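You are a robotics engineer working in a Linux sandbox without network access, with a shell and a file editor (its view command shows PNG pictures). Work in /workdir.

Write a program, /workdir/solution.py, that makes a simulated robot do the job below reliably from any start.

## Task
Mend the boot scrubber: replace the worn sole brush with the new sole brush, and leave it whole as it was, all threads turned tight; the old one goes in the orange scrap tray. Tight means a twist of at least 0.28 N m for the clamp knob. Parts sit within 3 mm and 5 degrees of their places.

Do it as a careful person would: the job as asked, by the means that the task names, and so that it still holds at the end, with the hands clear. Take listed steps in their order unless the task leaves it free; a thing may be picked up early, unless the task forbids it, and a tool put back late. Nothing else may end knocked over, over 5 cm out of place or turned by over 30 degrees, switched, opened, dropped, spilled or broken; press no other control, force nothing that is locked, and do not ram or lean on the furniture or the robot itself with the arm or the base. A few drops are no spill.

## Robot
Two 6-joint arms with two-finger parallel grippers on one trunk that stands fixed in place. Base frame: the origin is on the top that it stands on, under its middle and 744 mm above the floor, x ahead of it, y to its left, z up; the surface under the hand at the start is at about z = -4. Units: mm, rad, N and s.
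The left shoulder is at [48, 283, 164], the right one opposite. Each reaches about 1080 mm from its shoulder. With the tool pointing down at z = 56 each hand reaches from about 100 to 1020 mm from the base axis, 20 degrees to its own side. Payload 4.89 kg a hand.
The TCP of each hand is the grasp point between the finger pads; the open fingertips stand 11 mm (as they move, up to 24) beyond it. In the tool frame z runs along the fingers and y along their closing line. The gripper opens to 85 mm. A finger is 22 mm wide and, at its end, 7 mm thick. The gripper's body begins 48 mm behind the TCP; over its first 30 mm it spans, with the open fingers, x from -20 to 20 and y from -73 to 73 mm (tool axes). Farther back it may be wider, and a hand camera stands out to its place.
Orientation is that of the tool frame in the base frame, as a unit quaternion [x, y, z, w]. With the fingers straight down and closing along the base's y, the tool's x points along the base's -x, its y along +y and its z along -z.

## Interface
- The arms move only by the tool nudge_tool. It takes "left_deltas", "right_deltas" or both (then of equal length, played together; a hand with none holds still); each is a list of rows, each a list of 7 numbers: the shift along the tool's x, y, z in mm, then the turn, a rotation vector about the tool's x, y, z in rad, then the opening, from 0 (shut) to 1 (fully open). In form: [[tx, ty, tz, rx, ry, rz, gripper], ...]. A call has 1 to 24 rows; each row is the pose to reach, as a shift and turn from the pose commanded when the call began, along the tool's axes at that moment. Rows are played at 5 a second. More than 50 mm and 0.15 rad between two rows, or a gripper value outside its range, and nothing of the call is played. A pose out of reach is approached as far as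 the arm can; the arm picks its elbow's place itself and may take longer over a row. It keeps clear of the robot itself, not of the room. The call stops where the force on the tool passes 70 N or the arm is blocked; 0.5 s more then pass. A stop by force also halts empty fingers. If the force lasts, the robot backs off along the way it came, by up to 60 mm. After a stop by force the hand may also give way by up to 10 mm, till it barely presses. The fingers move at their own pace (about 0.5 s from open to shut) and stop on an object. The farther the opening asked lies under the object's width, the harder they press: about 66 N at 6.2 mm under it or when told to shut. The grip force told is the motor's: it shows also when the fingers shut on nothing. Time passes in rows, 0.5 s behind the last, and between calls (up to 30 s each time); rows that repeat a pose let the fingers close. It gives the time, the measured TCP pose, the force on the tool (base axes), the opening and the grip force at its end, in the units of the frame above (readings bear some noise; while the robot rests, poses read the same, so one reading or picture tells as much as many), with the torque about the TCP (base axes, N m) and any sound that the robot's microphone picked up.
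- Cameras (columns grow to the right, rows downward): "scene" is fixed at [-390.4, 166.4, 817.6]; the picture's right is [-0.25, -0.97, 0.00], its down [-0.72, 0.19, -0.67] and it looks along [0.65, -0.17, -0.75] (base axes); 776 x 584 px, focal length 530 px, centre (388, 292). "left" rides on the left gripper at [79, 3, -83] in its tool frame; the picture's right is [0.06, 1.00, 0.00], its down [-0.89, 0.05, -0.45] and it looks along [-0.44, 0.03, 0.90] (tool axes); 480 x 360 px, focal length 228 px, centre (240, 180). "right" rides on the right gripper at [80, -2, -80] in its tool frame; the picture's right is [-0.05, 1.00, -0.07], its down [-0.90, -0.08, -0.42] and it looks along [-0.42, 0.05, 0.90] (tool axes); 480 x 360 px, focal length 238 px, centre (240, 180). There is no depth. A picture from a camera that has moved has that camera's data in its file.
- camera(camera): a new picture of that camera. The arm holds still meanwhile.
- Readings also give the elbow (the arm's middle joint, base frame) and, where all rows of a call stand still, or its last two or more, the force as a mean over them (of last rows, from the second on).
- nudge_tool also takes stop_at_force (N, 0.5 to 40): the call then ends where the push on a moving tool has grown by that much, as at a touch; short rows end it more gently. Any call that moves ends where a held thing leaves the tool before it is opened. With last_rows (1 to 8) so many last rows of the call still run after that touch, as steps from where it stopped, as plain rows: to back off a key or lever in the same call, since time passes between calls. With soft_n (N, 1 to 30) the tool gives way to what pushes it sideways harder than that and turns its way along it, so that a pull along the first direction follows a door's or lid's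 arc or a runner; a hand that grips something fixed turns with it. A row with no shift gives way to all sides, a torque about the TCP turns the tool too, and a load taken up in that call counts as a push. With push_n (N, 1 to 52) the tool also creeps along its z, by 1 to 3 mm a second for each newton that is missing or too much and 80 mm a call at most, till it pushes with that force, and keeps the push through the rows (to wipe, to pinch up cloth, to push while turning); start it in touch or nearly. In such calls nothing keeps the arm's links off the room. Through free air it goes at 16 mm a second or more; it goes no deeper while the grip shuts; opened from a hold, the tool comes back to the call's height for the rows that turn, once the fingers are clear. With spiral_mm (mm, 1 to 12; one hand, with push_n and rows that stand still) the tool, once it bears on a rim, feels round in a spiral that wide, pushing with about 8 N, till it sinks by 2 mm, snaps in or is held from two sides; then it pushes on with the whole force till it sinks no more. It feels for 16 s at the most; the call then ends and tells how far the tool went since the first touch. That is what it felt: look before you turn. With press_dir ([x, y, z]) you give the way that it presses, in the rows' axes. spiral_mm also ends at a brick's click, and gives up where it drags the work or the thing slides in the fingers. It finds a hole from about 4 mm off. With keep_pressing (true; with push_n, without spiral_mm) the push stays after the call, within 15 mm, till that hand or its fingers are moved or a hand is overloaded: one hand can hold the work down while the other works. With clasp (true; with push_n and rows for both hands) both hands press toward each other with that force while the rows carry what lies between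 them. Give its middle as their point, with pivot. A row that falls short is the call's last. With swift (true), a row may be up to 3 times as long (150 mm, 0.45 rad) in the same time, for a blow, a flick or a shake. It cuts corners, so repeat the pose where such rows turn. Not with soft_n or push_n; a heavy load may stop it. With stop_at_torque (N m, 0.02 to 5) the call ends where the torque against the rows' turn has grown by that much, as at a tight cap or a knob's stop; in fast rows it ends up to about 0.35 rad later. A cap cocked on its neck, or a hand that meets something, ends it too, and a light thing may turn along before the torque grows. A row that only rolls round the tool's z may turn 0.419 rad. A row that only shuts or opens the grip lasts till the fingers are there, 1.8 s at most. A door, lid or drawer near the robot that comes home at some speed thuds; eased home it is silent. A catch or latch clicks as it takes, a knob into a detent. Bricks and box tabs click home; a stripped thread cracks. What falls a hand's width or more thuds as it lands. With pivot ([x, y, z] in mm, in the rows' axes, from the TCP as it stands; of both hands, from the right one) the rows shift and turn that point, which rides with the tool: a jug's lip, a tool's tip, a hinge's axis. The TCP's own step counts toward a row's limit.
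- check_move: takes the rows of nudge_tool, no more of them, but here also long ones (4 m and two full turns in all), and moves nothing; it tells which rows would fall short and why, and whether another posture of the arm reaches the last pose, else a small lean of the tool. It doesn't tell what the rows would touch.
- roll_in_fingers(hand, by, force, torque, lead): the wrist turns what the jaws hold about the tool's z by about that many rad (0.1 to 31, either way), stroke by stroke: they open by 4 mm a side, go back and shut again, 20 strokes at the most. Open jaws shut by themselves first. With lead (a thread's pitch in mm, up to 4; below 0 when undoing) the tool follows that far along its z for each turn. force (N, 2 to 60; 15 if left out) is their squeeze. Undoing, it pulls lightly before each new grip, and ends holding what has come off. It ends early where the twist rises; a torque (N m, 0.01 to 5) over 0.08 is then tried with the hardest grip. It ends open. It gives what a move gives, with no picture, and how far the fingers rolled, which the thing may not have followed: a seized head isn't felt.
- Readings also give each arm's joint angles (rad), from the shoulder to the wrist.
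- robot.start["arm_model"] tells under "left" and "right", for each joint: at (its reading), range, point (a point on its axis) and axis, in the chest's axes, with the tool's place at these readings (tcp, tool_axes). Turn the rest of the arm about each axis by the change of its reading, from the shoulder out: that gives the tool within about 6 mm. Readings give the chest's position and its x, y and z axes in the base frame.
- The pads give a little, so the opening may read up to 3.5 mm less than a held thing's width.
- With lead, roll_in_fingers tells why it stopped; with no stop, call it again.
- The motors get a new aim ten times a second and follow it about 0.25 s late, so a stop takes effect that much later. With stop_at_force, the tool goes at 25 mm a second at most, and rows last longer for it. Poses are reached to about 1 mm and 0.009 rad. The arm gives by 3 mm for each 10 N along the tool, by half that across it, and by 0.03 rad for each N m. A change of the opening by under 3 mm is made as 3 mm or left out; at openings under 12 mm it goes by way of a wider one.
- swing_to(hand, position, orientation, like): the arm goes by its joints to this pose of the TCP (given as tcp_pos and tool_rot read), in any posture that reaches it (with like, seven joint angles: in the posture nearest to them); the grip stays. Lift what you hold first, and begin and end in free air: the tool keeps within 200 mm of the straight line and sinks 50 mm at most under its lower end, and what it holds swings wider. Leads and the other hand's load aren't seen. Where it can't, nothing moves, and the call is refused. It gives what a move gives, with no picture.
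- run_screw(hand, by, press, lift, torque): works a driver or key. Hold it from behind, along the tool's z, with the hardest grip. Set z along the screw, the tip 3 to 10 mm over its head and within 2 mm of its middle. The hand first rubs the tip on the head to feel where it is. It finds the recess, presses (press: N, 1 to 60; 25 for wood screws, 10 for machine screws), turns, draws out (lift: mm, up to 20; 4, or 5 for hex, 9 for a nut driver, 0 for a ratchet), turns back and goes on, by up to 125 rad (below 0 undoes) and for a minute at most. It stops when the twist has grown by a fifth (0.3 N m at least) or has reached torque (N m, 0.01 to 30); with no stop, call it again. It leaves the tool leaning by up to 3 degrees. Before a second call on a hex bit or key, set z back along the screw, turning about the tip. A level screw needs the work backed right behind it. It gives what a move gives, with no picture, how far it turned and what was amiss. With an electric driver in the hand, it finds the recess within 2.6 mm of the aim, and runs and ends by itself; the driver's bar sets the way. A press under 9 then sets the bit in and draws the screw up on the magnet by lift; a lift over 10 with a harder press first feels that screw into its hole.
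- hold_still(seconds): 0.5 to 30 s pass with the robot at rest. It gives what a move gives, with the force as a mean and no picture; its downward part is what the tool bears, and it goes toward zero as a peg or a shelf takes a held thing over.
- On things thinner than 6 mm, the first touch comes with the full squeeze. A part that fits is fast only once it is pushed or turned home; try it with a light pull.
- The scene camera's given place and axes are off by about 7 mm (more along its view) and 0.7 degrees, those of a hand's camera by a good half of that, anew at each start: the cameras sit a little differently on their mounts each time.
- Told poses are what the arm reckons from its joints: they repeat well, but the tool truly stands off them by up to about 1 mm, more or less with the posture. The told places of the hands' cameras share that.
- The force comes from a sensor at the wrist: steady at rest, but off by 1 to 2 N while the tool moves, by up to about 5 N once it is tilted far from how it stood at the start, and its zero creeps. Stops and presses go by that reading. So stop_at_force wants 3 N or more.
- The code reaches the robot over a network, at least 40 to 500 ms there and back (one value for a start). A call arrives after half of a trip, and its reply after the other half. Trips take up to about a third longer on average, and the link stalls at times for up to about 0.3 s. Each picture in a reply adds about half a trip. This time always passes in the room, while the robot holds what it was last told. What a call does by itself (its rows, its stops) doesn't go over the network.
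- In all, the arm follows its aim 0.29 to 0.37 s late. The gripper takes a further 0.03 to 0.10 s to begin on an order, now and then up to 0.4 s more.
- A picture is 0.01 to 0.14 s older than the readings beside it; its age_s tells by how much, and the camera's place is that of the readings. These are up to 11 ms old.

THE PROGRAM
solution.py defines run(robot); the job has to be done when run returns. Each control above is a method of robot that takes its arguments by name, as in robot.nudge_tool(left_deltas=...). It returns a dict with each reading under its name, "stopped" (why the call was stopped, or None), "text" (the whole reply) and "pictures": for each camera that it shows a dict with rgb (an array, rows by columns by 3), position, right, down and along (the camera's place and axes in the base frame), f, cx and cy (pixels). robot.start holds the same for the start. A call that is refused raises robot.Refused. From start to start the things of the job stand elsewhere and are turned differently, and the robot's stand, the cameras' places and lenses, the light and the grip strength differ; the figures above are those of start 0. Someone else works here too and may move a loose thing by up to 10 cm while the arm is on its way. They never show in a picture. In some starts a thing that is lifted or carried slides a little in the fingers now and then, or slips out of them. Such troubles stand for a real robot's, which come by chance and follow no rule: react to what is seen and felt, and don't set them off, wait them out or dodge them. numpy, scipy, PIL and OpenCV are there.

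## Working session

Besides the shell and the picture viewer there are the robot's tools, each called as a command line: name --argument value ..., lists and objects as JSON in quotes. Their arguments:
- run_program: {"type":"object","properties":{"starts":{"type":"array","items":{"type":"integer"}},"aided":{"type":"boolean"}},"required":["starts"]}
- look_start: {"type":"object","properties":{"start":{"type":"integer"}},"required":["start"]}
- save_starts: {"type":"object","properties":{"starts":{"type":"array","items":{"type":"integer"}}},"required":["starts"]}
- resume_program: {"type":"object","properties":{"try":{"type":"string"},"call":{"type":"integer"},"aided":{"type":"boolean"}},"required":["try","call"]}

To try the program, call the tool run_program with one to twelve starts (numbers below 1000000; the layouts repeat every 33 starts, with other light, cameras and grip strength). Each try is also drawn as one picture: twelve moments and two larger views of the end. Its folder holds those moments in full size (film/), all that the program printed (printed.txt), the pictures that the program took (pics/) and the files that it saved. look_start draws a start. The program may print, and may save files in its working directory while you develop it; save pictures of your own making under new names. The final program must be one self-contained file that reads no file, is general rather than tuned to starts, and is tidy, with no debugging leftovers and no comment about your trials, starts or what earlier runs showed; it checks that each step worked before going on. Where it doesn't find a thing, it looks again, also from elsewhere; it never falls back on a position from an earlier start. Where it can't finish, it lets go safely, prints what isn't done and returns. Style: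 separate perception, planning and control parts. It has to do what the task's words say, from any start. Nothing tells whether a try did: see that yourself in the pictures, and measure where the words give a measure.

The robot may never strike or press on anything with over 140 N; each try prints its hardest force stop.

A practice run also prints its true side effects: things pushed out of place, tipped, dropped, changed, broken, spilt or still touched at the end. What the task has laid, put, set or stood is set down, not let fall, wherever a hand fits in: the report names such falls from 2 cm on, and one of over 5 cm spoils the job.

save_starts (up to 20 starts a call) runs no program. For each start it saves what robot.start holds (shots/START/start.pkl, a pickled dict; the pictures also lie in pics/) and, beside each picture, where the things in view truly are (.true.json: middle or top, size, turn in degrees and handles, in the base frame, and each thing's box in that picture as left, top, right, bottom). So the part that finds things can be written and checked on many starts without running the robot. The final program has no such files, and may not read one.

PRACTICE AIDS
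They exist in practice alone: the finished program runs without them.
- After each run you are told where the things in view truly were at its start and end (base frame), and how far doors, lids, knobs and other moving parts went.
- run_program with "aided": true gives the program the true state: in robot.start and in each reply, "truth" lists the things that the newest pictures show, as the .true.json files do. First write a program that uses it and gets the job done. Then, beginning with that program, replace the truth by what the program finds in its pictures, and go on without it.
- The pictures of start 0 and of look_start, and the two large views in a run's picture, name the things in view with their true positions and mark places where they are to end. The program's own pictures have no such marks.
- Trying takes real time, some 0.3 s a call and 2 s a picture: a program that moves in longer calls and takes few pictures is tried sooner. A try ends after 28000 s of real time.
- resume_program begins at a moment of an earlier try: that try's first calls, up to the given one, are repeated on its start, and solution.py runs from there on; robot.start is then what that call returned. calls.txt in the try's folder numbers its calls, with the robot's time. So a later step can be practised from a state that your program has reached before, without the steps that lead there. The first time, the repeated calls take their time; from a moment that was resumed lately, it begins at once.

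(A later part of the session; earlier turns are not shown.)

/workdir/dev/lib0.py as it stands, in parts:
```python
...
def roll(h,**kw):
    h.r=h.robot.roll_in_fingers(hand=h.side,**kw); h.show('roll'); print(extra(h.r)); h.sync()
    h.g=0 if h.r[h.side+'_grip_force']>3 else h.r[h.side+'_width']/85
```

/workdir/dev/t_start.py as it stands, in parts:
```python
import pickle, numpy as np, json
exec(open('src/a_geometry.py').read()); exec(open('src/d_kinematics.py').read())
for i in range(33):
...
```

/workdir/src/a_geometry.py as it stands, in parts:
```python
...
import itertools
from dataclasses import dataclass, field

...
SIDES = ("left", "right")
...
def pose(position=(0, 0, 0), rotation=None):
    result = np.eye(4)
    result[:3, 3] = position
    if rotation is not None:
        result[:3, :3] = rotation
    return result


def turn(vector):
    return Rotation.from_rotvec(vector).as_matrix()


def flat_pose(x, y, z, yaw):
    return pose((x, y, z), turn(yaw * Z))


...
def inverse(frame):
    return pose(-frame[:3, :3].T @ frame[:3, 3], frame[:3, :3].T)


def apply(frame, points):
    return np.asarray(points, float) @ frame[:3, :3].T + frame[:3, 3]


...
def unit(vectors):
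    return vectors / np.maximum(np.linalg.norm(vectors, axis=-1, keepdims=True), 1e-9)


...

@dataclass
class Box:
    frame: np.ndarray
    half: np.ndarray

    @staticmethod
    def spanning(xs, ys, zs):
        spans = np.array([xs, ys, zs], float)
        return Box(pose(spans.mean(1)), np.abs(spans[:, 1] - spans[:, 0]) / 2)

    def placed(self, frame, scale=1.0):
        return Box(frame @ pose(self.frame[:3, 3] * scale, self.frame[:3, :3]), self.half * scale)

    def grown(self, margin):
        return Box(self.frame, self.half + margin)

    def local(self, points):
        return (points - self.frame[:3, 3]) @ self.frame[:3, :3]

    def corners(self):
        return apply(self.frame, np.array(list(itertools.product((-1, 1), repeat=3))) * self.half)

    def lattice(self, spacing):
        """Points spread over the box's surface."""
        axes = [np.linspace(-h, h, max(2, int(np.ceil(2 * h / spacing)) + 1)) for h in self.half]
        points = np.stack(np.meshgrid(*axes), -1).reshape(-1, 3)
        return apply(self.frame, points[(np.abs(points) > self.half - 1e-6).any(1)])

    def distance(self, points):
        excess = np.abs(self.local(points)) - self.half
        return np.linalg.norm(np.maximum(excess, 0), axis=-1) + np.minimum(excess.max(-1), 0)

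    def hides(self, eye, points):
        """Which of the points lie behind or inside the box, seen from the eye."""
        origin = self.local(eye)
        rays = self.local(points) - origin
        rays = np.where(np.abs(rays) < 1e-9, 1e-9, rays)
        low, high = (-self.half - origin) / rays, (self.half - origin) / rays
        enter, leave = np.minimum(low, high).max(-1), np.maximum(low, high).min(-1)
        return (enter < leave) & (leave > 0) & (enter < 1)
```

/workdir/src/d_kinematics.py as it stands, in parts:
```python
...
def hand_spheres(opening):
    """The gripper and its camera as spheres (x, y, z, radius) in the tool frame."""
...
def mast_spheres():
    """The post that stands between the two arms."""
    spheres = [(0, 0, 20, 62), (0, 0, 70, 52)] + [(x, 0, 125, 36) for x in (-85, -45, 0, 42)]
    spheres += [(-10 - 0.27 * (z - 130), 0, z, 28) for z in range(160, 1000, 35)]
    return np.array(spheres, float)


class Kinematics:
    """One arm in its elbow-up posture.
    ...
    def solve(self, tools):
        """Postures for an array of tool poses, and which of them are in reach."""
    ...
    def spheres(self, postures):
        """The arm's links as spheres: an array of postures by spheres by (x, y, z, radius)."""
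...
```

View /workdir/view/a.png

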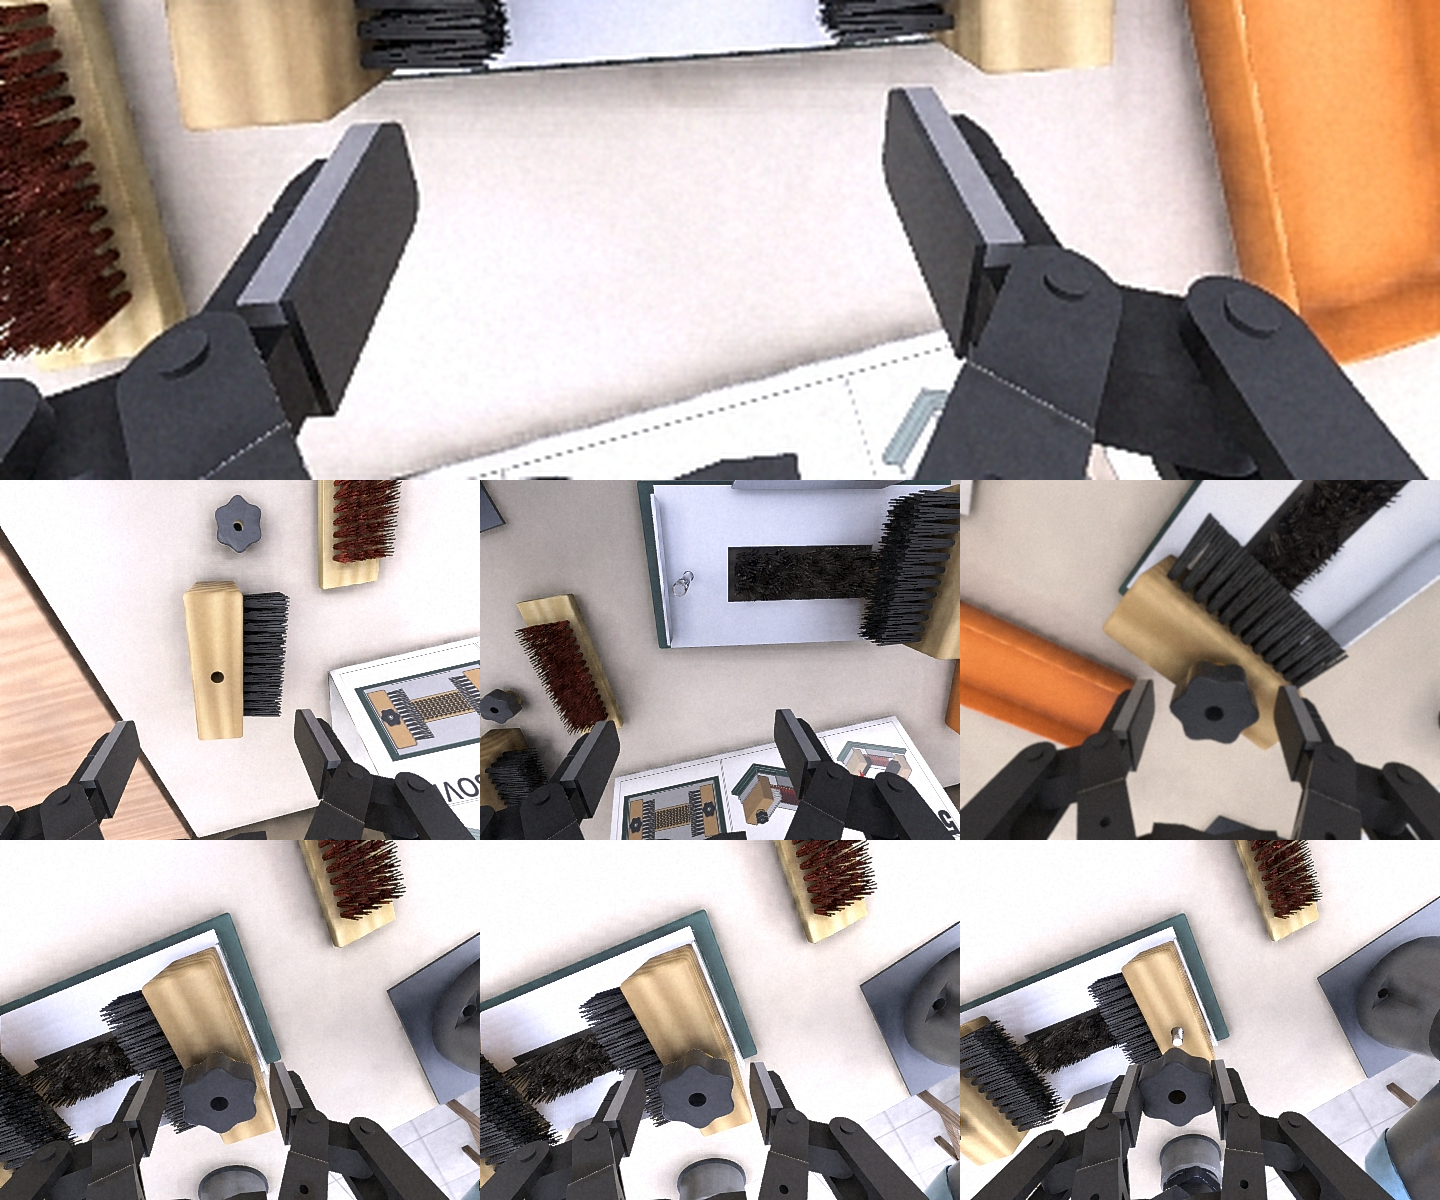

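```bash
cd /workdir; python3 - <<'E'
s=open('src/a_geometry.py').read()
s=s[:s.index('@dataclass\nclass Box')]
s=s.replace('from dataclasses import dataclass, field','from dataclasses import dataclass, field, replace')
s+='''@dataclass
class Solid:
    """A box or, if round, a cylinder about its own z."""
    frame: np.ndarray
    half: np.ndarray
    colour: str = "table"
    round: bool = False

    def placed(self, frame, scale=1.0):
        return replace(self, frame=frame @ pose(self.frame[:3, 3] * scale, self.frame[:3, :3]), half=self.half * scale)

    def local(self, points):
        return (points - self.frame[:3, 3]) @ self.frame[:3, :3]

    def lattice(self, spacing):
        """Points spread over the surface."""
        axes = [np.linspace(-1, 1, int(np.ceil(2 * h / spacing)) + 1 + self.round) for h in self.half]
        points = np.stack(np.meshgrid(*axes), -1).reshape(-1, 3)
        points = points[np.abs(points).max(1) > 0.999]
        if self.round:
            points[:, :2] /= np.maximum(np.linalg.norm(points[:, :2], axis=1, keepdims=True), 1)
        return apply(self.frame, points * self.half)

    def distance(self, points):
        local = self.local(points)
        excess = np.abs(local) - self.half
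        if self.round:
            excess = np.stack([np.hypot(local[..., 0], local[..., 1]) - self.half[0], excess[..., 2]], -1)
        return np.linalg.norm(np.maximum(excess, 0), axis=-1) + np.minimum(excess.max(-1), 0)

    def entry(self, eye, rays):
        """How far along each ray from the eye the solid begins; infinite where the ray misses it."""
        origin, rays = self.local(eye), rays @ self.frame[:3, :3] + 1e-12
        low, high = (-self.half - origin) / rays, (self.half - origin) / rays
        enter, leave = np.minimum(low, high).max(-1), np.maximum(low, high).min(-1)
        if self.round:
            speed = (rays[..., :2] ** 2).sum(-1)
            middle = -(rays[..., :2] @ origin[:2]) / speed
            chord = np.sqrt(np.maximum(middle ** 2 - (origin[:2] @ origin[:2] - self.half[0] ** 2) / speed, 0))
            enter, leave = np.maximum(enter, middle - chord), np.minimum(leave, middle + chord)
        return np.where((enter < leave) & (enter > 0), enter, np.inf)

    def edges(self, eye, spacing):
        """Points along the edges and the outline as seen from the eye, and the way these run there."""
        points, ways = [], []

        def add_line(middle, axis):
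            count = max(1, round(2 * self.half[axis] / spacing))
            way = np.eye(3)[axis]
            points.append(middle + np.outer((np.arange(count) + 0.5) / count * 2 - 1, way * self.half[axis]))
            ways.append(np.tile(way, (count, 1)))

        if self.round:
            radius, (x, y, _) = self.half[0], self.local(eye)
            angles = np.linspace(0, 2 * np.pi, max(8, round(2 * np.pi * radius / spacing)), endpoint=False)
            ring = np.outer(np.cos(angles), X) + np.outer(np.sin(angles), Y)
            for sign in (-1, 1):
                points.append(radius * ring + sign * self.half[2] * Z)
                ways.append(np.cross(Z, ring))
                if np.hypot(x, y) > radius:
                    angle = np.arctan2(y, x) + sign * np.arccos(radius / np.hypot(x, y))
                    add_line(radius * (np.cos(angle) * X + np.sin(angle) * Y), 2)
        else:
            for axis, first, second in itertools.product(range(3), (-1, 1), (-1, 1)):
                add_line(np.roll([0, first, second], axis) * self.half, axis)
        return apply(self.frame, np.concatenate(points)), np.concatenate(ways) @ self.frame[:3, :3].T


def box(colour, xs, ys, zs):
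    """A box from its spans; a single number is a span to both sides."""
    spans = np.array([(-span, span) if np.isscalar(span) else span for span in (xs, ys, zs)], float)
    return Solid(pose(spans.mean(1)), np.abs(spans[:, 1] - spans[:, 0]) / 2, colour)


def cylinder(colour, x, y, radius, zs):
    return replace(box(colour, (x - radius, x + radius), (y - radius, y + radius), zs), round=True)


def mirrored(solids, axis):
    """The solids together with their mirror images."""
    return solids + [replace(solid, frame=pose(solid.frame[:3, 3] * (1 - 2 * axis))) for solid in solids]


'''
open('src/a_geometry.py','w').write(s)
E
cat > src/b_parts.py <<'E'
# The parts at their nominal size, each with its origin in the middle of its foot.
STUD_X, STUD_TOP = 105.0, 127.5
POCKET_FLOOR, FRAME_SEAT, BLOCK_SEAT, KNOB_SEAT = 12.0, 26.5, 29.5, 109.5

SHAPES = {
    "base": [box("green", 145, 78, (0, POCKET_FLOOR))] + mirrored(
        mirrored([box("green", (50, 86), (27, 62), (POCKET_FLOOR, FRAME_SEAT))], Y)
        + [box("green", (86, 122), 62, (POCKET_FLOOR, FRAME_SEAT)),
           cylinder("steel", STUD_X, 0, 4, (FRAME_SEAT, STUD_TOP))], X),
    "worn brush": [box("worn", 85, 26, (0, 14)), box("bristle", 64, 20, (14, 36))],
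    "new brush": [box("wood", 85, 26, (0, 14)), box("red", 64, 20, (14, 39))],
    "frame": [box("steel", 65, (-70, -67), (3, 34))] + mirrored([box("steel", 68, (22, 70), (0, 3))], Y) + mirrored(
        [box("steel", (68, 128), 70, (0, 3)), box("steel", (125, 128), 62, (3, 15)),
         cylinder("black", STUD_X, 0, 5.5, (-0.05, 3.05))], X),
    "side brush": [box("wood", 19, 60, (0, 80)), box("bristle", (19, 54), 53, (8, 63)),
                   cylinder("black", 0, 0, 5, (-0.05, 80.05))],
    "knob": [cylinder("grey", 0, 0, 16.5, (0, 24)), cylinder("black", 0, 0, 4.3, (-0.05, 24.05))] + [
        cylinder("grey", 14 * np.cos(angle), 14 * np.sin(angle), 5.5, (0, 24)) for angle in np.arange(6) * np.pi / 3],
    "tray": [box("orange", 55, 116, (0, 4))] + mirrored([box("orange", (51, 55), 116, (0, 35))], X)
    + mirrored([box("orange", 55, (112, 116), (0, 35))], Y),
    "pads": mirrored([box("grey", 11, (42.5, 49.5), (-26.5, 11))], Y),
}


@dataclass(eq=False)
class Thing:
    kind: str
    frame: np.ndarray
    scale: np.ndarray = field(default_factory=lambda: np.ones(3))

    def solids(self):
        return [solid.placed(self.frame, self.scale) for solid in SHAPES[self.kind]]

    def at(self, frame):
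        return replace(self, frame=frame)


E
cat > dev/data.py <<'E'
"""Loading of saved pictures and truth for offline work."""
import pickle, json, glob, os, re, sys
import numpy as np, cv2
from PIL import Image
def load_src(*names):
    import types
    m=types.ModuleType('sol'); sys.modules['sol']=m
    for f in sorted(glob.glob('/workdir/src/*.py')):
        if not names or os.path.basename(f)[0] in names: exec(compile(open(f).read(),f,'exec'),m.__dict__)
    return {k:v for k,v in m.__dict__.items() if not k.startswith('__')}
def start_of(i): return pickle.load(open(f'/workdir/shots/{i}/start.pkl','rb'))
def truth_of(i):
    out={}
    for c in ('scene','left','right'):
        for t in json.load(open(f'/workdir/shots/{i}/pics/000_{c}.true.json'))['things']:
            if 'centre' in t: out[(t['name'],tuple(t['centre']))]=t
    return list(out.values())
def picture(f):
    d=json.load(open(f[:-4]+'.json')); d['rgb']=np.array(Image.open(f).convert('RGB')); return d
def cam_pose(p):
    from scipy.spatial.transform import Rotation
    T=np.eye(4); T[:3,:3]=Rotation.from_matrix(np.column_stack([p['right'],p['down'],p['along']])).as_matrix(); T[:3,3]=p['position']; return T
def tool_pose(r,k):
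    from scipy.spatial.transform import Rotation
    T=np.eye(4); T[:3,:3]=Rotation.from_quat(r[k+'_tool_rot']).as_matrix(); T[:3,3]=r[k+'_tcp_pos']; return T
def tool_of_picture(i,k,p):
    s=start_of(i); mount=np.linalg.inv(tool_pose(s,k))@cam_pose(s['pictures'][k]); return cam_pose(p)@np.linalg.inv(mount)
KIND={'scrubber base':'base','new sole brush':'new brush','worn sole brush':'worn brush','scraper frame':'frame','side brush':'side brush','clamp knob':'knob','scrap tray':'tray'}
def true_things(truth,s=None):
    import sol
    s=s or next(t['size'][0]/290 for t in truth if t['name']=='scrubber base')
    out=[]
    for t in truth:
        if t['name'] in KIND:
            k=KIND[t['name']]; F=sol.flat_pose(*t['centre'][:2],t['centre'][2]-t['size'][2]/2,np.radians(t['yaw']))
            if k=='side brush': F=F@sol.pose((-18*s,0,0))
            out.append(sol.Thing(k,F,np.array(t['size'])/[110,232,35] if k=='tray' else np.full(3,s)))
    return out
E
cat > dev/t_col.py <<'E'
from data import *
globals().update(load_src('a','b','d'))
rows=[]
for d in sorted(glob.glob('runs/017_start*'))+['runs/003_start1']:
    i=int(d.split('start')[1]); tr=truth_of(i); things=true_things(tr); st=start_of(i)
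    solids=[s for t in things for s in t.solids()]; owner=[t.kind for t in things for s in t.solids()]
    base=[t for t in things if t.kind=='base'][0]; z=base.frame[2,3]
    L=[t for t in tr if 'scrubber leaflet'==t['name']][0]
    solids.append(Solid(flat_pose(*L['centre'],np.radians(L['yaw'])),np.array(L['size'])/2+10,'leaf')); owner.append('leaf')
    for k in SIDES:
        K=Kinematics(st['arm_model'][k],np.array(st['chest position']))
        for f in sorted(glob.glob(d+f'/pics/*_{k}.png'))[1:]:
            p=picture(f); C=cam_pose(p); T=tool_of_picture(i,k,p)
            u,v=np.meshgrid(np.arange(0,480,2),np.arange(0,360,2))
            rays=unit(np.stack([(u-240)/p['f'],(v-180)/p['f'],1+0*u],-1))@C[:3,:3].T
            e=np.stack([s.entry(C[:3,3],rays) for s in solids]); lab=np.where(np.isfinite(e.min(0)),e.argmin(0),-1)
            names=np.array([s.colour+':'+o for s,o in zip(solids,owner)]+['none'])[lab].astype('U24')
            g=C[:3,3]+rays*((z-C[2,3])/rays[...,2])[...,None]
            names[(lab<0)&(np.hypot(g[...,0]-300,g[...,1]*0.5)<200)]='table:'
            hs=hand_spheres(85); hs=hs[hs[:,0]<40]; hs[:,:3]=apply(T,hs[:,:3])
            for c in np.concatenate([hs+[0,0,0,4],mast_spheres()+[0,0,0,15],K.spheres(K.solve(T)[0])[0][:20]+[0,0,0,25]]):
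                w=c[:3]-C[:3,3]; n=np.linalg.norm(w)
                if n>c[3]: names[rays@w>np.sqrt(n*n-c[3]**2)]='none'
            img=cv2.GaussianBlur(p['rgb'].astype(np.float32),(0,0),0.9)[::2,::2]
            for n in np.unique(names):
                m=names==n
                m=ndimage.binary_erosion(m,iterations=1 if 'new' in n else 2)
                if m.sum()>5 and n!='none' and 'leaf' not in n:
                    px=img[m]; rows.append((i,k,f,n,px[np.random.permutation(len(px))[:400]]))
pickle.dump(rows,open('view/colours.pkl','wb'))
for i,k,f,n,px in rows:
    if n=='table:': print(i,k,np.median(px,0).round(),end='; ')
E
PYTHONPATH=dev python3 dev/t_col.py
```

```text
Traceback (most recent call last):
  File "/workdir/dev/t_col.py", line 1, in <module>
    from data import *
  File "/workdir/dev/data.py", line 3, in <module>
    import numpy as np, cv2
ModuleNotFoundError: No module named 'cv2'
```

```bash
cd /workdir; echo $PYTHONPATH; python3 dev/t_col.py
```

```text
0 left [210. 198. 190.]; 0 left [222. 210. 202.]; 0 left [215. 204. 195.]; 0 right [217. 198. 194.]; 0 right [208. 190. 185.]; 0 right [220. 201. 196.]; 12 left [224. 201. 186.]; 12 left [236. 211. 196.]; 12 left [229. 206. 191.]; 12 right [192. 177. 173.]; 12 right [210. 194. 189.]; 12 right [214. 197. 191.]; 19 left [164. 144. 137.]; 19 left [192. 157. 149.]; 19 left [182. 136. 129.]; 19 right [158. 165. 161.]; 19 right [163. 170. 166.]; 19 right [193. 201. 199.]; 2 left [192. 179. 169.]; 2 left [174. 156. 147.]; 2 left [211. 195. 184.]; 2 right [184. 177. 168.]; 2 right [187. 180. 172.]; 2 right [231. 223. 214.]; 20 left [201. 187. 183.]; 20 left [229. 215. 212.]; 20 left [224. 209. 206.]; 20 right [199. 194. 178.]; 20 right [183. 178. 164.]; 20 right [234. 229. 211.]; 24 left [207. 189.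 159.]; 24 left [239. 219. 185.]; 24 left [202. 185. 156.]; 24 right [194. 177. 156.]; 24 right [188. 172. 152.]; 24 right [230. 212. 191.]; 25 left [229. 210. 172.]; 25 left [226. 206. 170.]; 25 left [231. 212. 173.]; 25 right [180. 177. 143.]; 25 right [194. 192. 155.]; 25 right [207. 205. 166.]; 29 left [208. 198. 175.]; 29 left [191. 181. 159.]; 29 left [206. 197. 173.]; 29 right [183. 173. 169.]; 29 right [192. 182. 177.]; 29 right [239. 228. 226.]; 3 left [201. 199. 185.]; 3 left [231. 232. 219.]; 3 left [228. 227. 211.]; 3 right [190. 187. 172.]; 3 right [208. 204. 188.]; 3 right [193. 189. 173.]; 4 left [174. 160. 154.]; 4 left [173. 162. 155.]; 4 left [174. 160. 154.]; 4 right [160. 155. 146.]; 4 right [183. 177. 166.]; 4 right [173. 168. 157.]; 5 left [235. 206. 191.]; 5 left [244. 213. 196.]; 5 left [254. 225. 210.]; 5 right [196. 175. 156.]; 5 right [208. 191. 171.]; 5 right [231. 206. 185.]; 6 left [167. 164. 164.]; 6 left [210. 211. 212.]; 6 left [204. 207. 211.]; 6 right [215. 223. 201.]; 6 right [203. 207. 188.]; 6 right [212. 219. 198.]; 1 right [246. 235. 235.]; 1 right [250. 241. 245.]; 1 right [228. 217. 219.]; 1 right [236. 226. 226.]; 1 right [254. 247. 251.]; 1 right [235. 226. 226.]; 
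```

```bash
cd /workdir; cat > dev/t_col2.py <<'E'
from data import *
rows=pickle.load(open('view/colours.pkl','rb'))
white={}
for i,k,f,n,px in rows:
    if n=='table:':
        good=(px.min(1)>0.7*px.max(1))&(px.max(1)>120); white[f]=np.median(px[good],0)
def feat(px,w):
    l=np.log(px/w+0.06); return np.stack([l.mean(-1),l[...,0]-l[...,1],l[...,1]-l[...,2]],-1)
by={}
for i,k,f,n,px in rows:
    if f in white: by.setdefault(n,[]).append(feat(px,white[f]))
by={n:np.concatenate(v) for n,v in by.items()}
tiles=[]
for n,F in sorted(by.items()):
    q=np.percentile(F,[16,50,84],0); print(f'{n:22}',len(F),q[1].round(2),((q[2]-q[0])/2).round(3))
    t=[]
    for (a,b,ra,rb) in [(1,2,(-.6,1.0),(-.4,1.2)),(2,0,(-.4,1.2),(-2.8,.4))]:
        H=np.histogram2d(F[:,b],F[:,a],bins=160,range=[rb,ra])[0][::-1]; H=(np.log1p(H)/np.log1p(H.max())*255).astype(np.uint8)
        H=cv2.cvtColor(H,cv2.COLOR_GRAY2RGB); H[:,int(-ra[0]/(ra[1]-ra[0])*160),2]=160; H[int(rb[1]/(rb[1]-rb[0])*160),:,2]=160; H[0]=H[:,0]=90; t.append(H)
    t=np.vstack(t); cv2.putText(t,n,(2,12),0,0.4,(255,255,0)); tiles.append(t)
Image.fromarray(np.hstack(tiles)).save('view/a.png')
E
python3 dev/t_col2.py
```

```text
black:knob             45 [-0.76 -0.05 -0.12] [0.348 0.012 0.014]
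bristle:side brush     26800 [-1.21 -0.03 -0.07] [0.265 0.028 0.034]
bristle:worn brush     13814 [-1.72  0.05  0.01] [0.245 0.028 0.041]
green:base             5036 [-0.99 -0.21 -0.03] [0.169 0.039 0.025]
grey:knob              7923 [-0.73 -0.05 -0.11] [0.251 0.041 0.053]
orange:tray            12872 [-0.39  0.49  0.48] [0.186 0.085 0.135]
red:new brush          15236 [-1.52  0.5   0.09] [0.41  0.252 0.119]
steel:frame            25413 [ 0.12 -0.05 -0.12] [0.149 0.017 0.031]
table:                 31200 [ 0.05 -0.    0.  ] [0.093 0.009 0.008]
wood:new brush         4551 [-0.21  0.11  0.2 ] [0.278 0.034 0.053]
wood:side brush        28206 [-0.17  0.14  0.2 ] [0.209 0.036 0.046]
```

View /workdir/view/a.png

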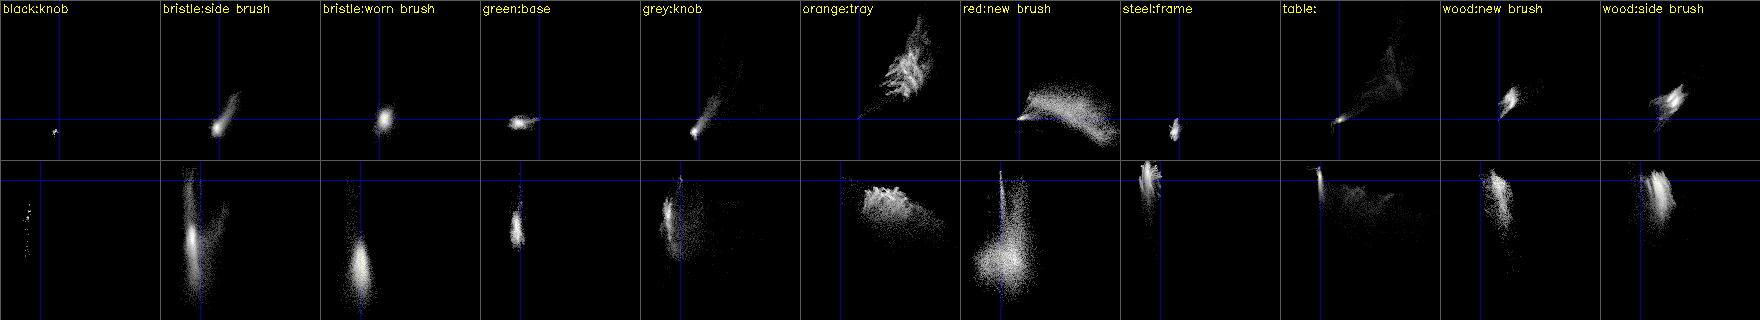

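```bash
cd /workdir; cat > src/c_perception.py <<'E'
# =============================================================================
# Perception
# =============================================================================

# Each colour against the table's, as logarithms of brightness, red over green
# and green over blue: first the usual values, then how widely they vary.
COLOURS = {
    "table": ((-0.05, 0.0, 0.0), (0.22, 0.02, 0.02)),
    "paper": ((0.15, -0.035, -0.06), (0.2, 0.02, 0.022)),
    "steel": ((0.05, -0.05, -0.12), (0.22, 0.025, 0.035)),
    "grey": ((-0.85, -0.05, -0.1), (0.3, 0.04, 0.055)),
    "black": ((-1.6, 0.0, -0.03), (0.4, 0.05, 0.06)),
    "worn": ((-0.9, 0.03, 0.03), (0.25, 0.035, 0.045)),
    "green": ((-0.95, -0.22, -0.03), (0.3, 0.055, 0.04)),
    "orange": ((-0.4, 0.5, 0.48), (0.27, 0.11, 0.15)),
    "red": ((-1.5, 0.52, 0.08), (0.45, 0.2, 0.12)),
    "wood": ((-0.22, 0.13, 0.21), (0.28, 0.045, 0.06)),
}
COLOUR_INDEX = {name: index for index, name in enumerate(COLOURS)} | {"bristle": list(COLOURS).index("black")}
FUZZY = ("bristle", "red")
TONES = np.array([[1 / 3, 1 / 3, 1 / 3], [1, -1, 0], [0, 1, -1]], np.float32)


def colour_shares(image, table_colour):
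    """For every pixel, how likely each colour is."""
    smooth = cv2.GaussianBlur(image, (0, 0), 0.9)
    logs, burnt = np.log(smooth / table_colour + 0.06).astype(np.float32), smooth > 249
    odds = []
    for usual, spread in COLOURS.values():
        excess = logs - np.linalg.solve(TONES, np.float32(usual))
        excess = np.where(burnt, np.maximum.reduce(cv2.split(excess))[..., None], excess)
        misfit = cv2.transform(excess, TONES / np.float32(spread)[:, None])
        odds.append((1 + np.einsum("ijk,ijk->ij", misfit, misfit) / 6) ** -4.5 / np.float32(np.prod(spread)))
    odds = np.array(odds)
    return odds / (odds.sum(0) + 1.0)


@dataclass
class Lens:
    """What has been learnt about one hand camera."""
    table_colour: np.ndarray = None
    error: np.ndarray = field(default_factory=lambda: np.zeros(6))

    def expose(self, pixels):
        """Follow the table's colour; at first it is the commonest tint among the given pixels."""
        tones = np.log(pixels + 1) @ TONES.T
        if self.table_colour is None:
            usable = (pixels.min(1) > 100) & (pixels.max(1) < 250)
            counts, *bins = np.histogram2d(*tones[usable, 1:].T, bins=100, range=[(-0.5, 0.5)] * 2)
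            peak = np.unravel_index(ndimage.gaussian_filter(counts, 1).argmax(), counts.shape)
            tint = np.array([edges[index] + 0.005 for edges, index in zip(bins, peak)])
        else:
            tint = TONES[1:] @ np.log(self.table_colour + 1)
        table = (np.linalg.norm(tones[:, 1:] - tint, axis=1) < 0.025) & (pixels.max(1) > 125)
        if self.table_colour is None:
            self.table_colour = np.median(pixels[table], 0) if table.any() else np.full(3, 200.0)
        elif table.mean() > 0.03:
            self.table_colour *= np.percentile(pixels[table].mean(1), 55) / self.table_colour.mean()
        return self.table_colour


class View:
    """One picture of a hand camera, with the robot's own body masked out."""

    def __init__(self, picture, lens, tool, body):
        axes = np.column_stack([picture[name] for name in ("right", "down", "along")])
        self.told = pose(picture["position"], Rotation.from_matrix(axes).as_matrix())
        self.focal, self.centre = picture["f"], np.array([picture["cx"], picture["cy"]]) - 0.5
        self.lens, self.tool = lens, tool
        self.image = np.asarray(picture["rgb"], np.float32)
        rows, columns = self.image.shape[:2]
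        coarse = np.stack(np.meshgrid(np.arange(1, columns, 3), np.arange(1, rows, 3)), -1)
        rays = self.rays(coarse)
        clear = ~blocked(self.eye, rays, body)
        self.clear = cv2.resize(np.float32(clear), (columns, rows))
        self.clear[:2] = self.clear[-2:] = self.clear[:, :2] = self.clear[:, -2:] = 0
        sample = cv2.blur(self.image, (5, 5))[coarse[..., 1], coarse[..., 0]]
        self.shares = colour_shares(self.image, lens.expose(sample[clear]))

    @property
    def camera(self):
        return self.told @ pose(self.lens.error[:3], turn(self.lens.error[3:]))

    @property
    def eye(self):
        return self.camera[:3, 3]

    def project(self, points):
        local = apply(inverse(self.camera), points)
        return self.centre + self.focal * local[..., :2] / np.maximum(local[..., 2:], 1e-3)

    def rays(self, pixels):
        flat = (pixels - self.centre) / self.focal
        return unit(np.concatenate([flat, np.ones_like(flat[..., :1])], -1)) @ self.camera[:3, :3].T

    def read(self, layers, pixels, index=None):
        """Values of a map, or of the indexed one of several, at the nearest pixels."""
        columns, rows = (np.clip(pixels[..., axis] + 0.5, 0, self.clear.shape[1 - axis] - 1).astype(int) for axis in (0, 1))
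        return layers[rows, columns] if index is None else layers[index, rows, columns]


def blocked(eye, rays, spheres, reach=np.inf):
    """Which of the rays from the eye meet one of the spheres within the reach."""
    offsets = spheres[:, :3] - eye
    room = (offsets ** 2).sum(1) - spheres[:, 3] ** 2
    along = rays @ offsets[room > 0].T
    return ((along > np.sqrt(room[room > 0])) & (along < np.asarray(reach)[..., None])).any(-1)


E
cat >> dev/data.py <<'E'
def views_of(d,opening=85,only=None):
    """Views of a run's pictures (no start pictures)."""
    import sol
    i=int(d.split('start')[1]); st=start_of(i); out=[]
    K={k:sol.Kinematics(st['arm_model'][k],np.array(st['chest position'])) for k in sol.SIDES}
    lens={k:sol.Lens() for k in sol.SIDES}
    fs=[f for f in sorted(glob.glob(d+'/pics/*t.png')) if '000_' not in f]
    sides=[f.split('_')[-1][:-4] for f in fs]; pics=[picture(f) for f in fs]
    tools=[tool_of_picture(i,k,p) for k,p in zip(sides,pics)]
    order=range(len(fs)) if only is None else only
    for n in order:
        k,T=sides[n],tools[n]; body=[sol.mast_spheres()+[0,0,0,8]]
        for m in ([n,n^1] if '017_' in d else [n]):
            hs=sol.hand_spheres(opening)
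            if m==n: hs=hs[(hs[:,0]<40)&(hs[:,2]>-80)]
            hs[:,:3]=sol.apply(tools[m],hs[:,:3]); kk=K[sides[m]]
            body+=[hs+[0,0,0,3],kk.spheres(kk.solve(tools[m])[0])[0][:-4]+[0,0,0,10]]
        v=sol.View(pics[n],lens[k],T,np.concatenate(body)); v.side=k; v.file=fs[n]; out.append(v)
    return out
PAL=np.array([(200,190,170),(255,255,255),(120,170,255),(110,110,160),(0,0,0),(110,80,50),(0,160,60),(255,120,0),(220,0,0),(240,220,40)],float)
def class_picture(v):
    im=np.einsum('kij,kc->ijc',v.shares,PAL)+(1-v.shares.sum(0))[...,None]*[255,0,255]
    return (im*(0.45+0.55*v.clear[...,None])).astype(np.uint8)
def tile(ims,cols,out='/workdir/view/a.png',scale=1):
    ims=[cv2.resize(np.asarray(i,np.uint8),None,fx=scale,fy=scale,interpolation=cv2.INTER_AREA) for i in ims]
    while len(ims)%cols: ims.append(0*ims[0])
    Image.fromarray(np.vstack([np.hstack(ims[k:k+cols]) for k in range(0,len(ims),cols)])).save(out)
E
cat > dev/t1.py <<'E'
from data import *
import time
globals().update(load_src())
ims=[]
for s in (0,3,5,19,25):
    t=time.time(); V=views_of(f'runs/017_start{s}',only=[4,5,0,1,2,3]); print(time.time()-t,[v.lens.table_colour for v in V[:2]])
    ims+=[class_picture(v) for v in V]
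tile(ims,6,scale=0.66)
E
python3 dev/t1.py
```

```text
0.521522045135498 [array([218.01064, 205.76471, 197.36864], dtype=float32), array([208.1755 , 190.19066, 185.51384], dtype=float32)]
0.36394166946411133 [array([229.13971, 229.22023, 213.19817], dtype=float32), array([207.37448, 203.46735, 186.8621 ], dtype=float32)]
0.30945253372192383 [array([206.39603, 196.87994, 200.0581 ], dtype=float32), array([202.62737, 188.19911, 168.96146], dtype=float32)]
0.32108545303344727 [array([179.27211, 174.14886, 166.33902], dtype=float32), array([163.50961, 170.47842, 168.76196], dtype=float32)]
0.30905723571777344 [array([220.14565, 201.80019, 165.42216], dtype=float32), array([197.29865, 196.44131, 158.70006], dtype=float32)]
```

View /workdir/view/a.png

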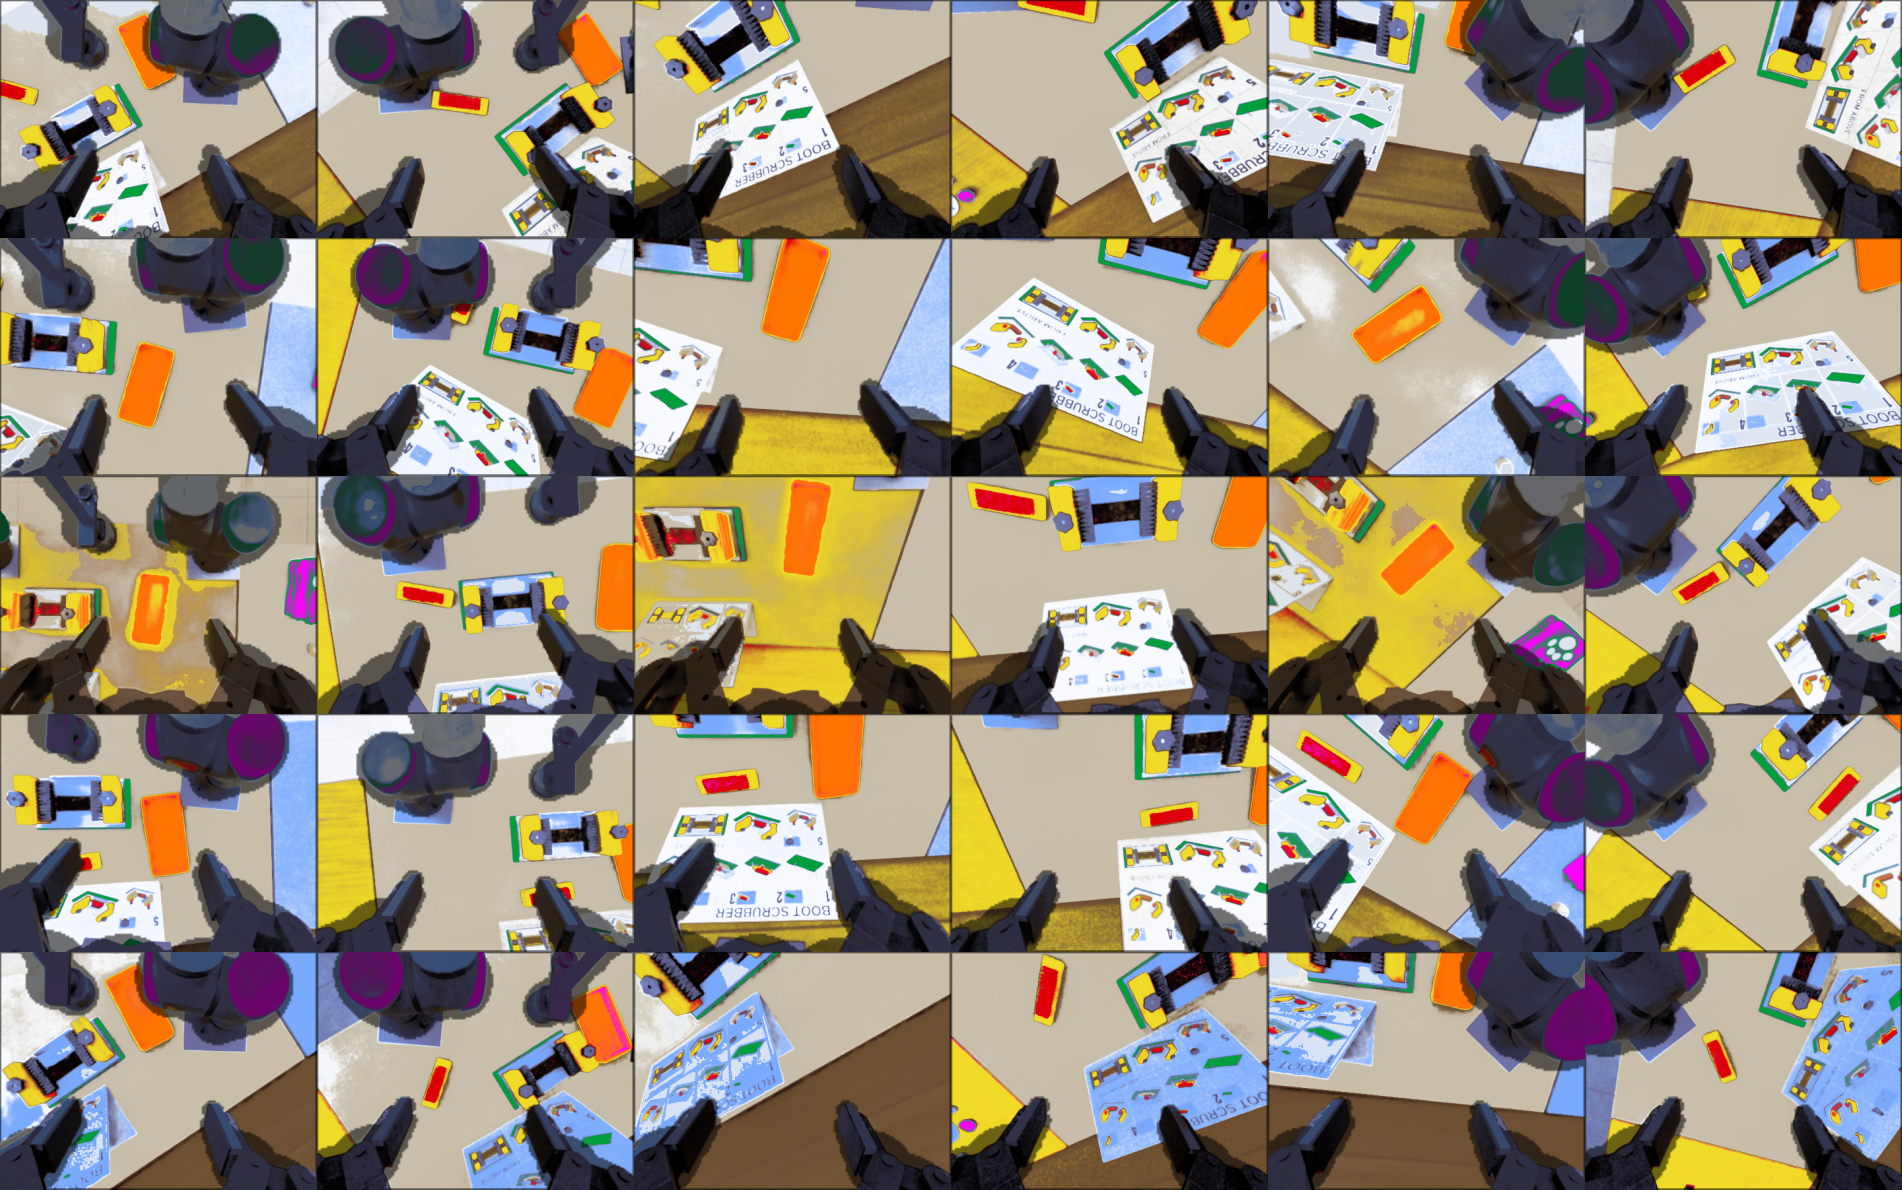

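save_starts --starts '[33,34,35,36,37,38,39,40,41,42,43,44,45,46,47,48,49,50,51,58]'

```text
shots/33: start.pkl, pics/000_scene.true.json, pics/000_right.true.json, pics/000_left.true.json
shots/34: start.pkl, pics/000_scene.true.json, pics/000_right.true.json, pics/000_left.true.json
shots/35: start.pkl, pics/000_scene.true.json, pics/000_right.true.json, pics/000_left.true.json
shots/36: start.pkl, pics/000_scene.true.json, pics/000_right.true.json, pics/000_left.true.json
shots/37: start.pkl, pics/000_scene.true.json, pics/000_right.true.json, pics/000_left.true.json
shots/38: start.pkl, pics/000_scene.true.json, pics/000_right.true.json, pics/000_left.true.json
shots/39: start.pkl, pics/000_scene.true.json, pics/000_right.true.json, pics/000_left.true.json
shots/40: start.pkl, pics/000_scene.true.json, pics/000_right.true.json, pics/000_left.true.json
shots/41: start.pkl, pics/000_scene.true.json, pics/000_right.true.json, pics/000_left.true.json
shots/42: start.pkl, pics/000_scene.true.json, pics/000_right.true.json, pics/000_left.true.json
shots/43: start.pkl, pics/000_scene.true.json, pics/000_right.true.json, pics/000_left.true.json
shots/44: start.pkl, pics/000_scene.true.json, pics/000_right.true.json, pics/000_left.true.json
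shots/45: start.pkl, pics/000_scene.true.json, pics/000_right.true.json, pics/000_left.true.json
shots/46: start.pkl, pics/000_scene.true.json, pics/000_right.true.json, pics/000_left.true.json
shots/47: start.pkl, pics/000_scene.true.json, pics/000_right.true.json, pics/000_left.true.json
shots/48: start.pkl, pics/000_scene.true.json, pics/000_right.true.json, pics/000_left.true.json
shots/49: start.pkl, pics/000_scene.true.json, pics/000_right.true.json, pics/000_left.true.json
shots/50: start.pkl, pics/000_scene.true.json, pics/000_right.true.json, pics/000_left.true.json
shots/51: start.pkl, pics/000_scene.true.json, pics/000_right.true.json, pics/000_left.true.json
shots/58: start.pkl, pics/000_scene.true.json, pics/000_right.true.json, pics/000_left.true.json
```

```bash
cd /workdir; cat > dev/t2.py <<'E'
from data import *
globals().update(load_src())
def tones(px): return np.log(px+1.0)@TONES.T
ims=[]
for i in list(range(33))+list(range(33,52))+[58]:
    tr=truth_of(i); p=picture(f'shots/{i}/pics/000_scene.png'); C=cam_pose(p)
    def proj(P):
        l=apply(inverse(C),P); return np.array([p['cx'],p['cy']])+p['f']*l[...,:2]/l[...,2:]
    L=[t for t in tr if t['name']=='scrubber leaflet'][0]; w,d,h=L['size']; F=flat_pose(*L['centre'][:2],L['foot_top_z'][0],np.radians(L['yaw']))
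    img=cv2.blur(p['rgb'].astype(np.float32),(5,5))
    def grab(P):
        q=proj(P).astype(int); ok=(q>=0).all(1)&(q[:,0]<776)&(q[:,1]<584); px=img[q[ok,1],q[ok,0]]; px=px[(px.min(1)>120)&(px.max(1)<250)]
        t=tones(px); H,a,b=np.histogram2d(t[:,1],t[:,2],bins=200,range=[(-.5,.5)]*2); k=np.unravel_index(ndimage.gaussian_filter(H,1.5).argmax(),H.shape); return np.array([a[k[0]],b[k[1]]])
    u,v=np.random.rand(2,3000)
    paper=grab(apply(F,np.stack([(u-.5)*w,-d/2+v*h*0.45,v*h],1)))
    table=grab(np.stack([50+u*400,(v-.5)*900,0*u],1))
    B=[t for t in tr if t['name']=='scrubber base'][0]
    print(i,(paper-table).round(3),*((B['centre'],B['size'][0],[t['yaw'] for t in tr if 'knob' in t['name']]) if i%33<3 else ()),end=' | ')
    if i in (1,4,3,2):
        im=p['rgb'].copy()
        for s in (-1,1):
            cv2.polylines(im,[proj(apply(F,[(s*w/2,-d/2,0),(s*w/2,d/2,0),(s*w/2,d/2,h),(s*w/2,-d/2,h)])).astype(np.int32)],True,(255,0,0))
            cv2.polylines(im,[proj(apply(F,[(s*w/2,-d/2,0),(s*w/2,0,h)])).astype(np.int32)],True,(0,255,0))
        c=proj(F[:3,3]+[0,0,h/2]).astype(int); x=np.clip(c[0]-200,0,376); y=np.clip(c[1]-200,0,184); ims.append(im[y:y+400,x:x+400])
tile(ims,4)
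E
python3 dev/t2.py
```

```text
0 [-0.035 -0.035] [255.0, 18.0, 63.0] 308.0 [-128.0, -58.0] | 1 [-0.035 -0.06 ] [283.0, -62.0, 63.0] 305.0 [71.0, 100.0] | 2 [-0.015 -0.07 ] [252.0, -19.0, 58.0] 272.0 [-79.0, -79.0] | 3 [-0.04  -0.055] | 4 [-0.03  -0.075] | 5 [-0.035 -0.05 ] | 6 [-0.01 -0.07] | 7 [-0.02 -0.09] | 8 [-0.04 -0.07] | 9 [-0.065 -0.07 ] | 10 [-0.02  -0.085] | 11 [-0.035 -0.075] | 12 [-0.075 -0.105] | 13 [-0.02  -0.065] | 14 [-0.065 -0.105] | 15 [-0.01  -0.065] | 16 [-0.025 -0.105] | 17 [-0.025 -0.07 ] | 18 [-0.02 -0.08] | 19 [-0.02  -0.075] | 20 [-0.025 -0.05 ] | 21 [-0.005 -0.105] | 22 [-0.04  -0.055] | 23 [-0.035 -0.035] | 24 [-0.015 -0.07 ] | 25 [-0.02   0.015] | 26 [-0.03  -0.045] | 27 [-0.005 -0.08 ] | 28 [-0.04  -0.085] | 29 [-0.01  -0.055] | 30 [-0.025 -0.055] | 31 [-0.035 -0.095] | 32 [-0.04 -0.09] | 33 [-0.045 -0.06 ] [255.0, 18.0, 63.0] 308.0 [-128.0, -58.0] | 34 [-0.03  -0.075] [283.0, -62.0, 63.0] 305.0 [71.0, 100.0] | 35 [-0.03 -0.06] [252.0, -19.0, 58.0] 272.0 [-79.0, -79.0] | 36 [-0.065 -0.065] | 37 [-0.03 -0.11] | 38 [-0.03  -0.065] | 39 [-0.04  -0.065] | 40 [-0.035 -0.08 ] | 41 [-0.015 -0.075] | 42 [-0.005 -0.14 ] | 43 [-0.04  -0.085] | 44 [-0.02 -0.09] | 45 [-0.04  -0.105] | 46 [-0.065 -0.07 ] | 47 [-0.03 -0.08] | 48 [-0.035 -0.06 ] | 49 [-0.015 -0.095] | 50 [-0.05 -0.07] | 51 [-0.045 -0.065] | 58 [-0.005 -0.095] | 
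```

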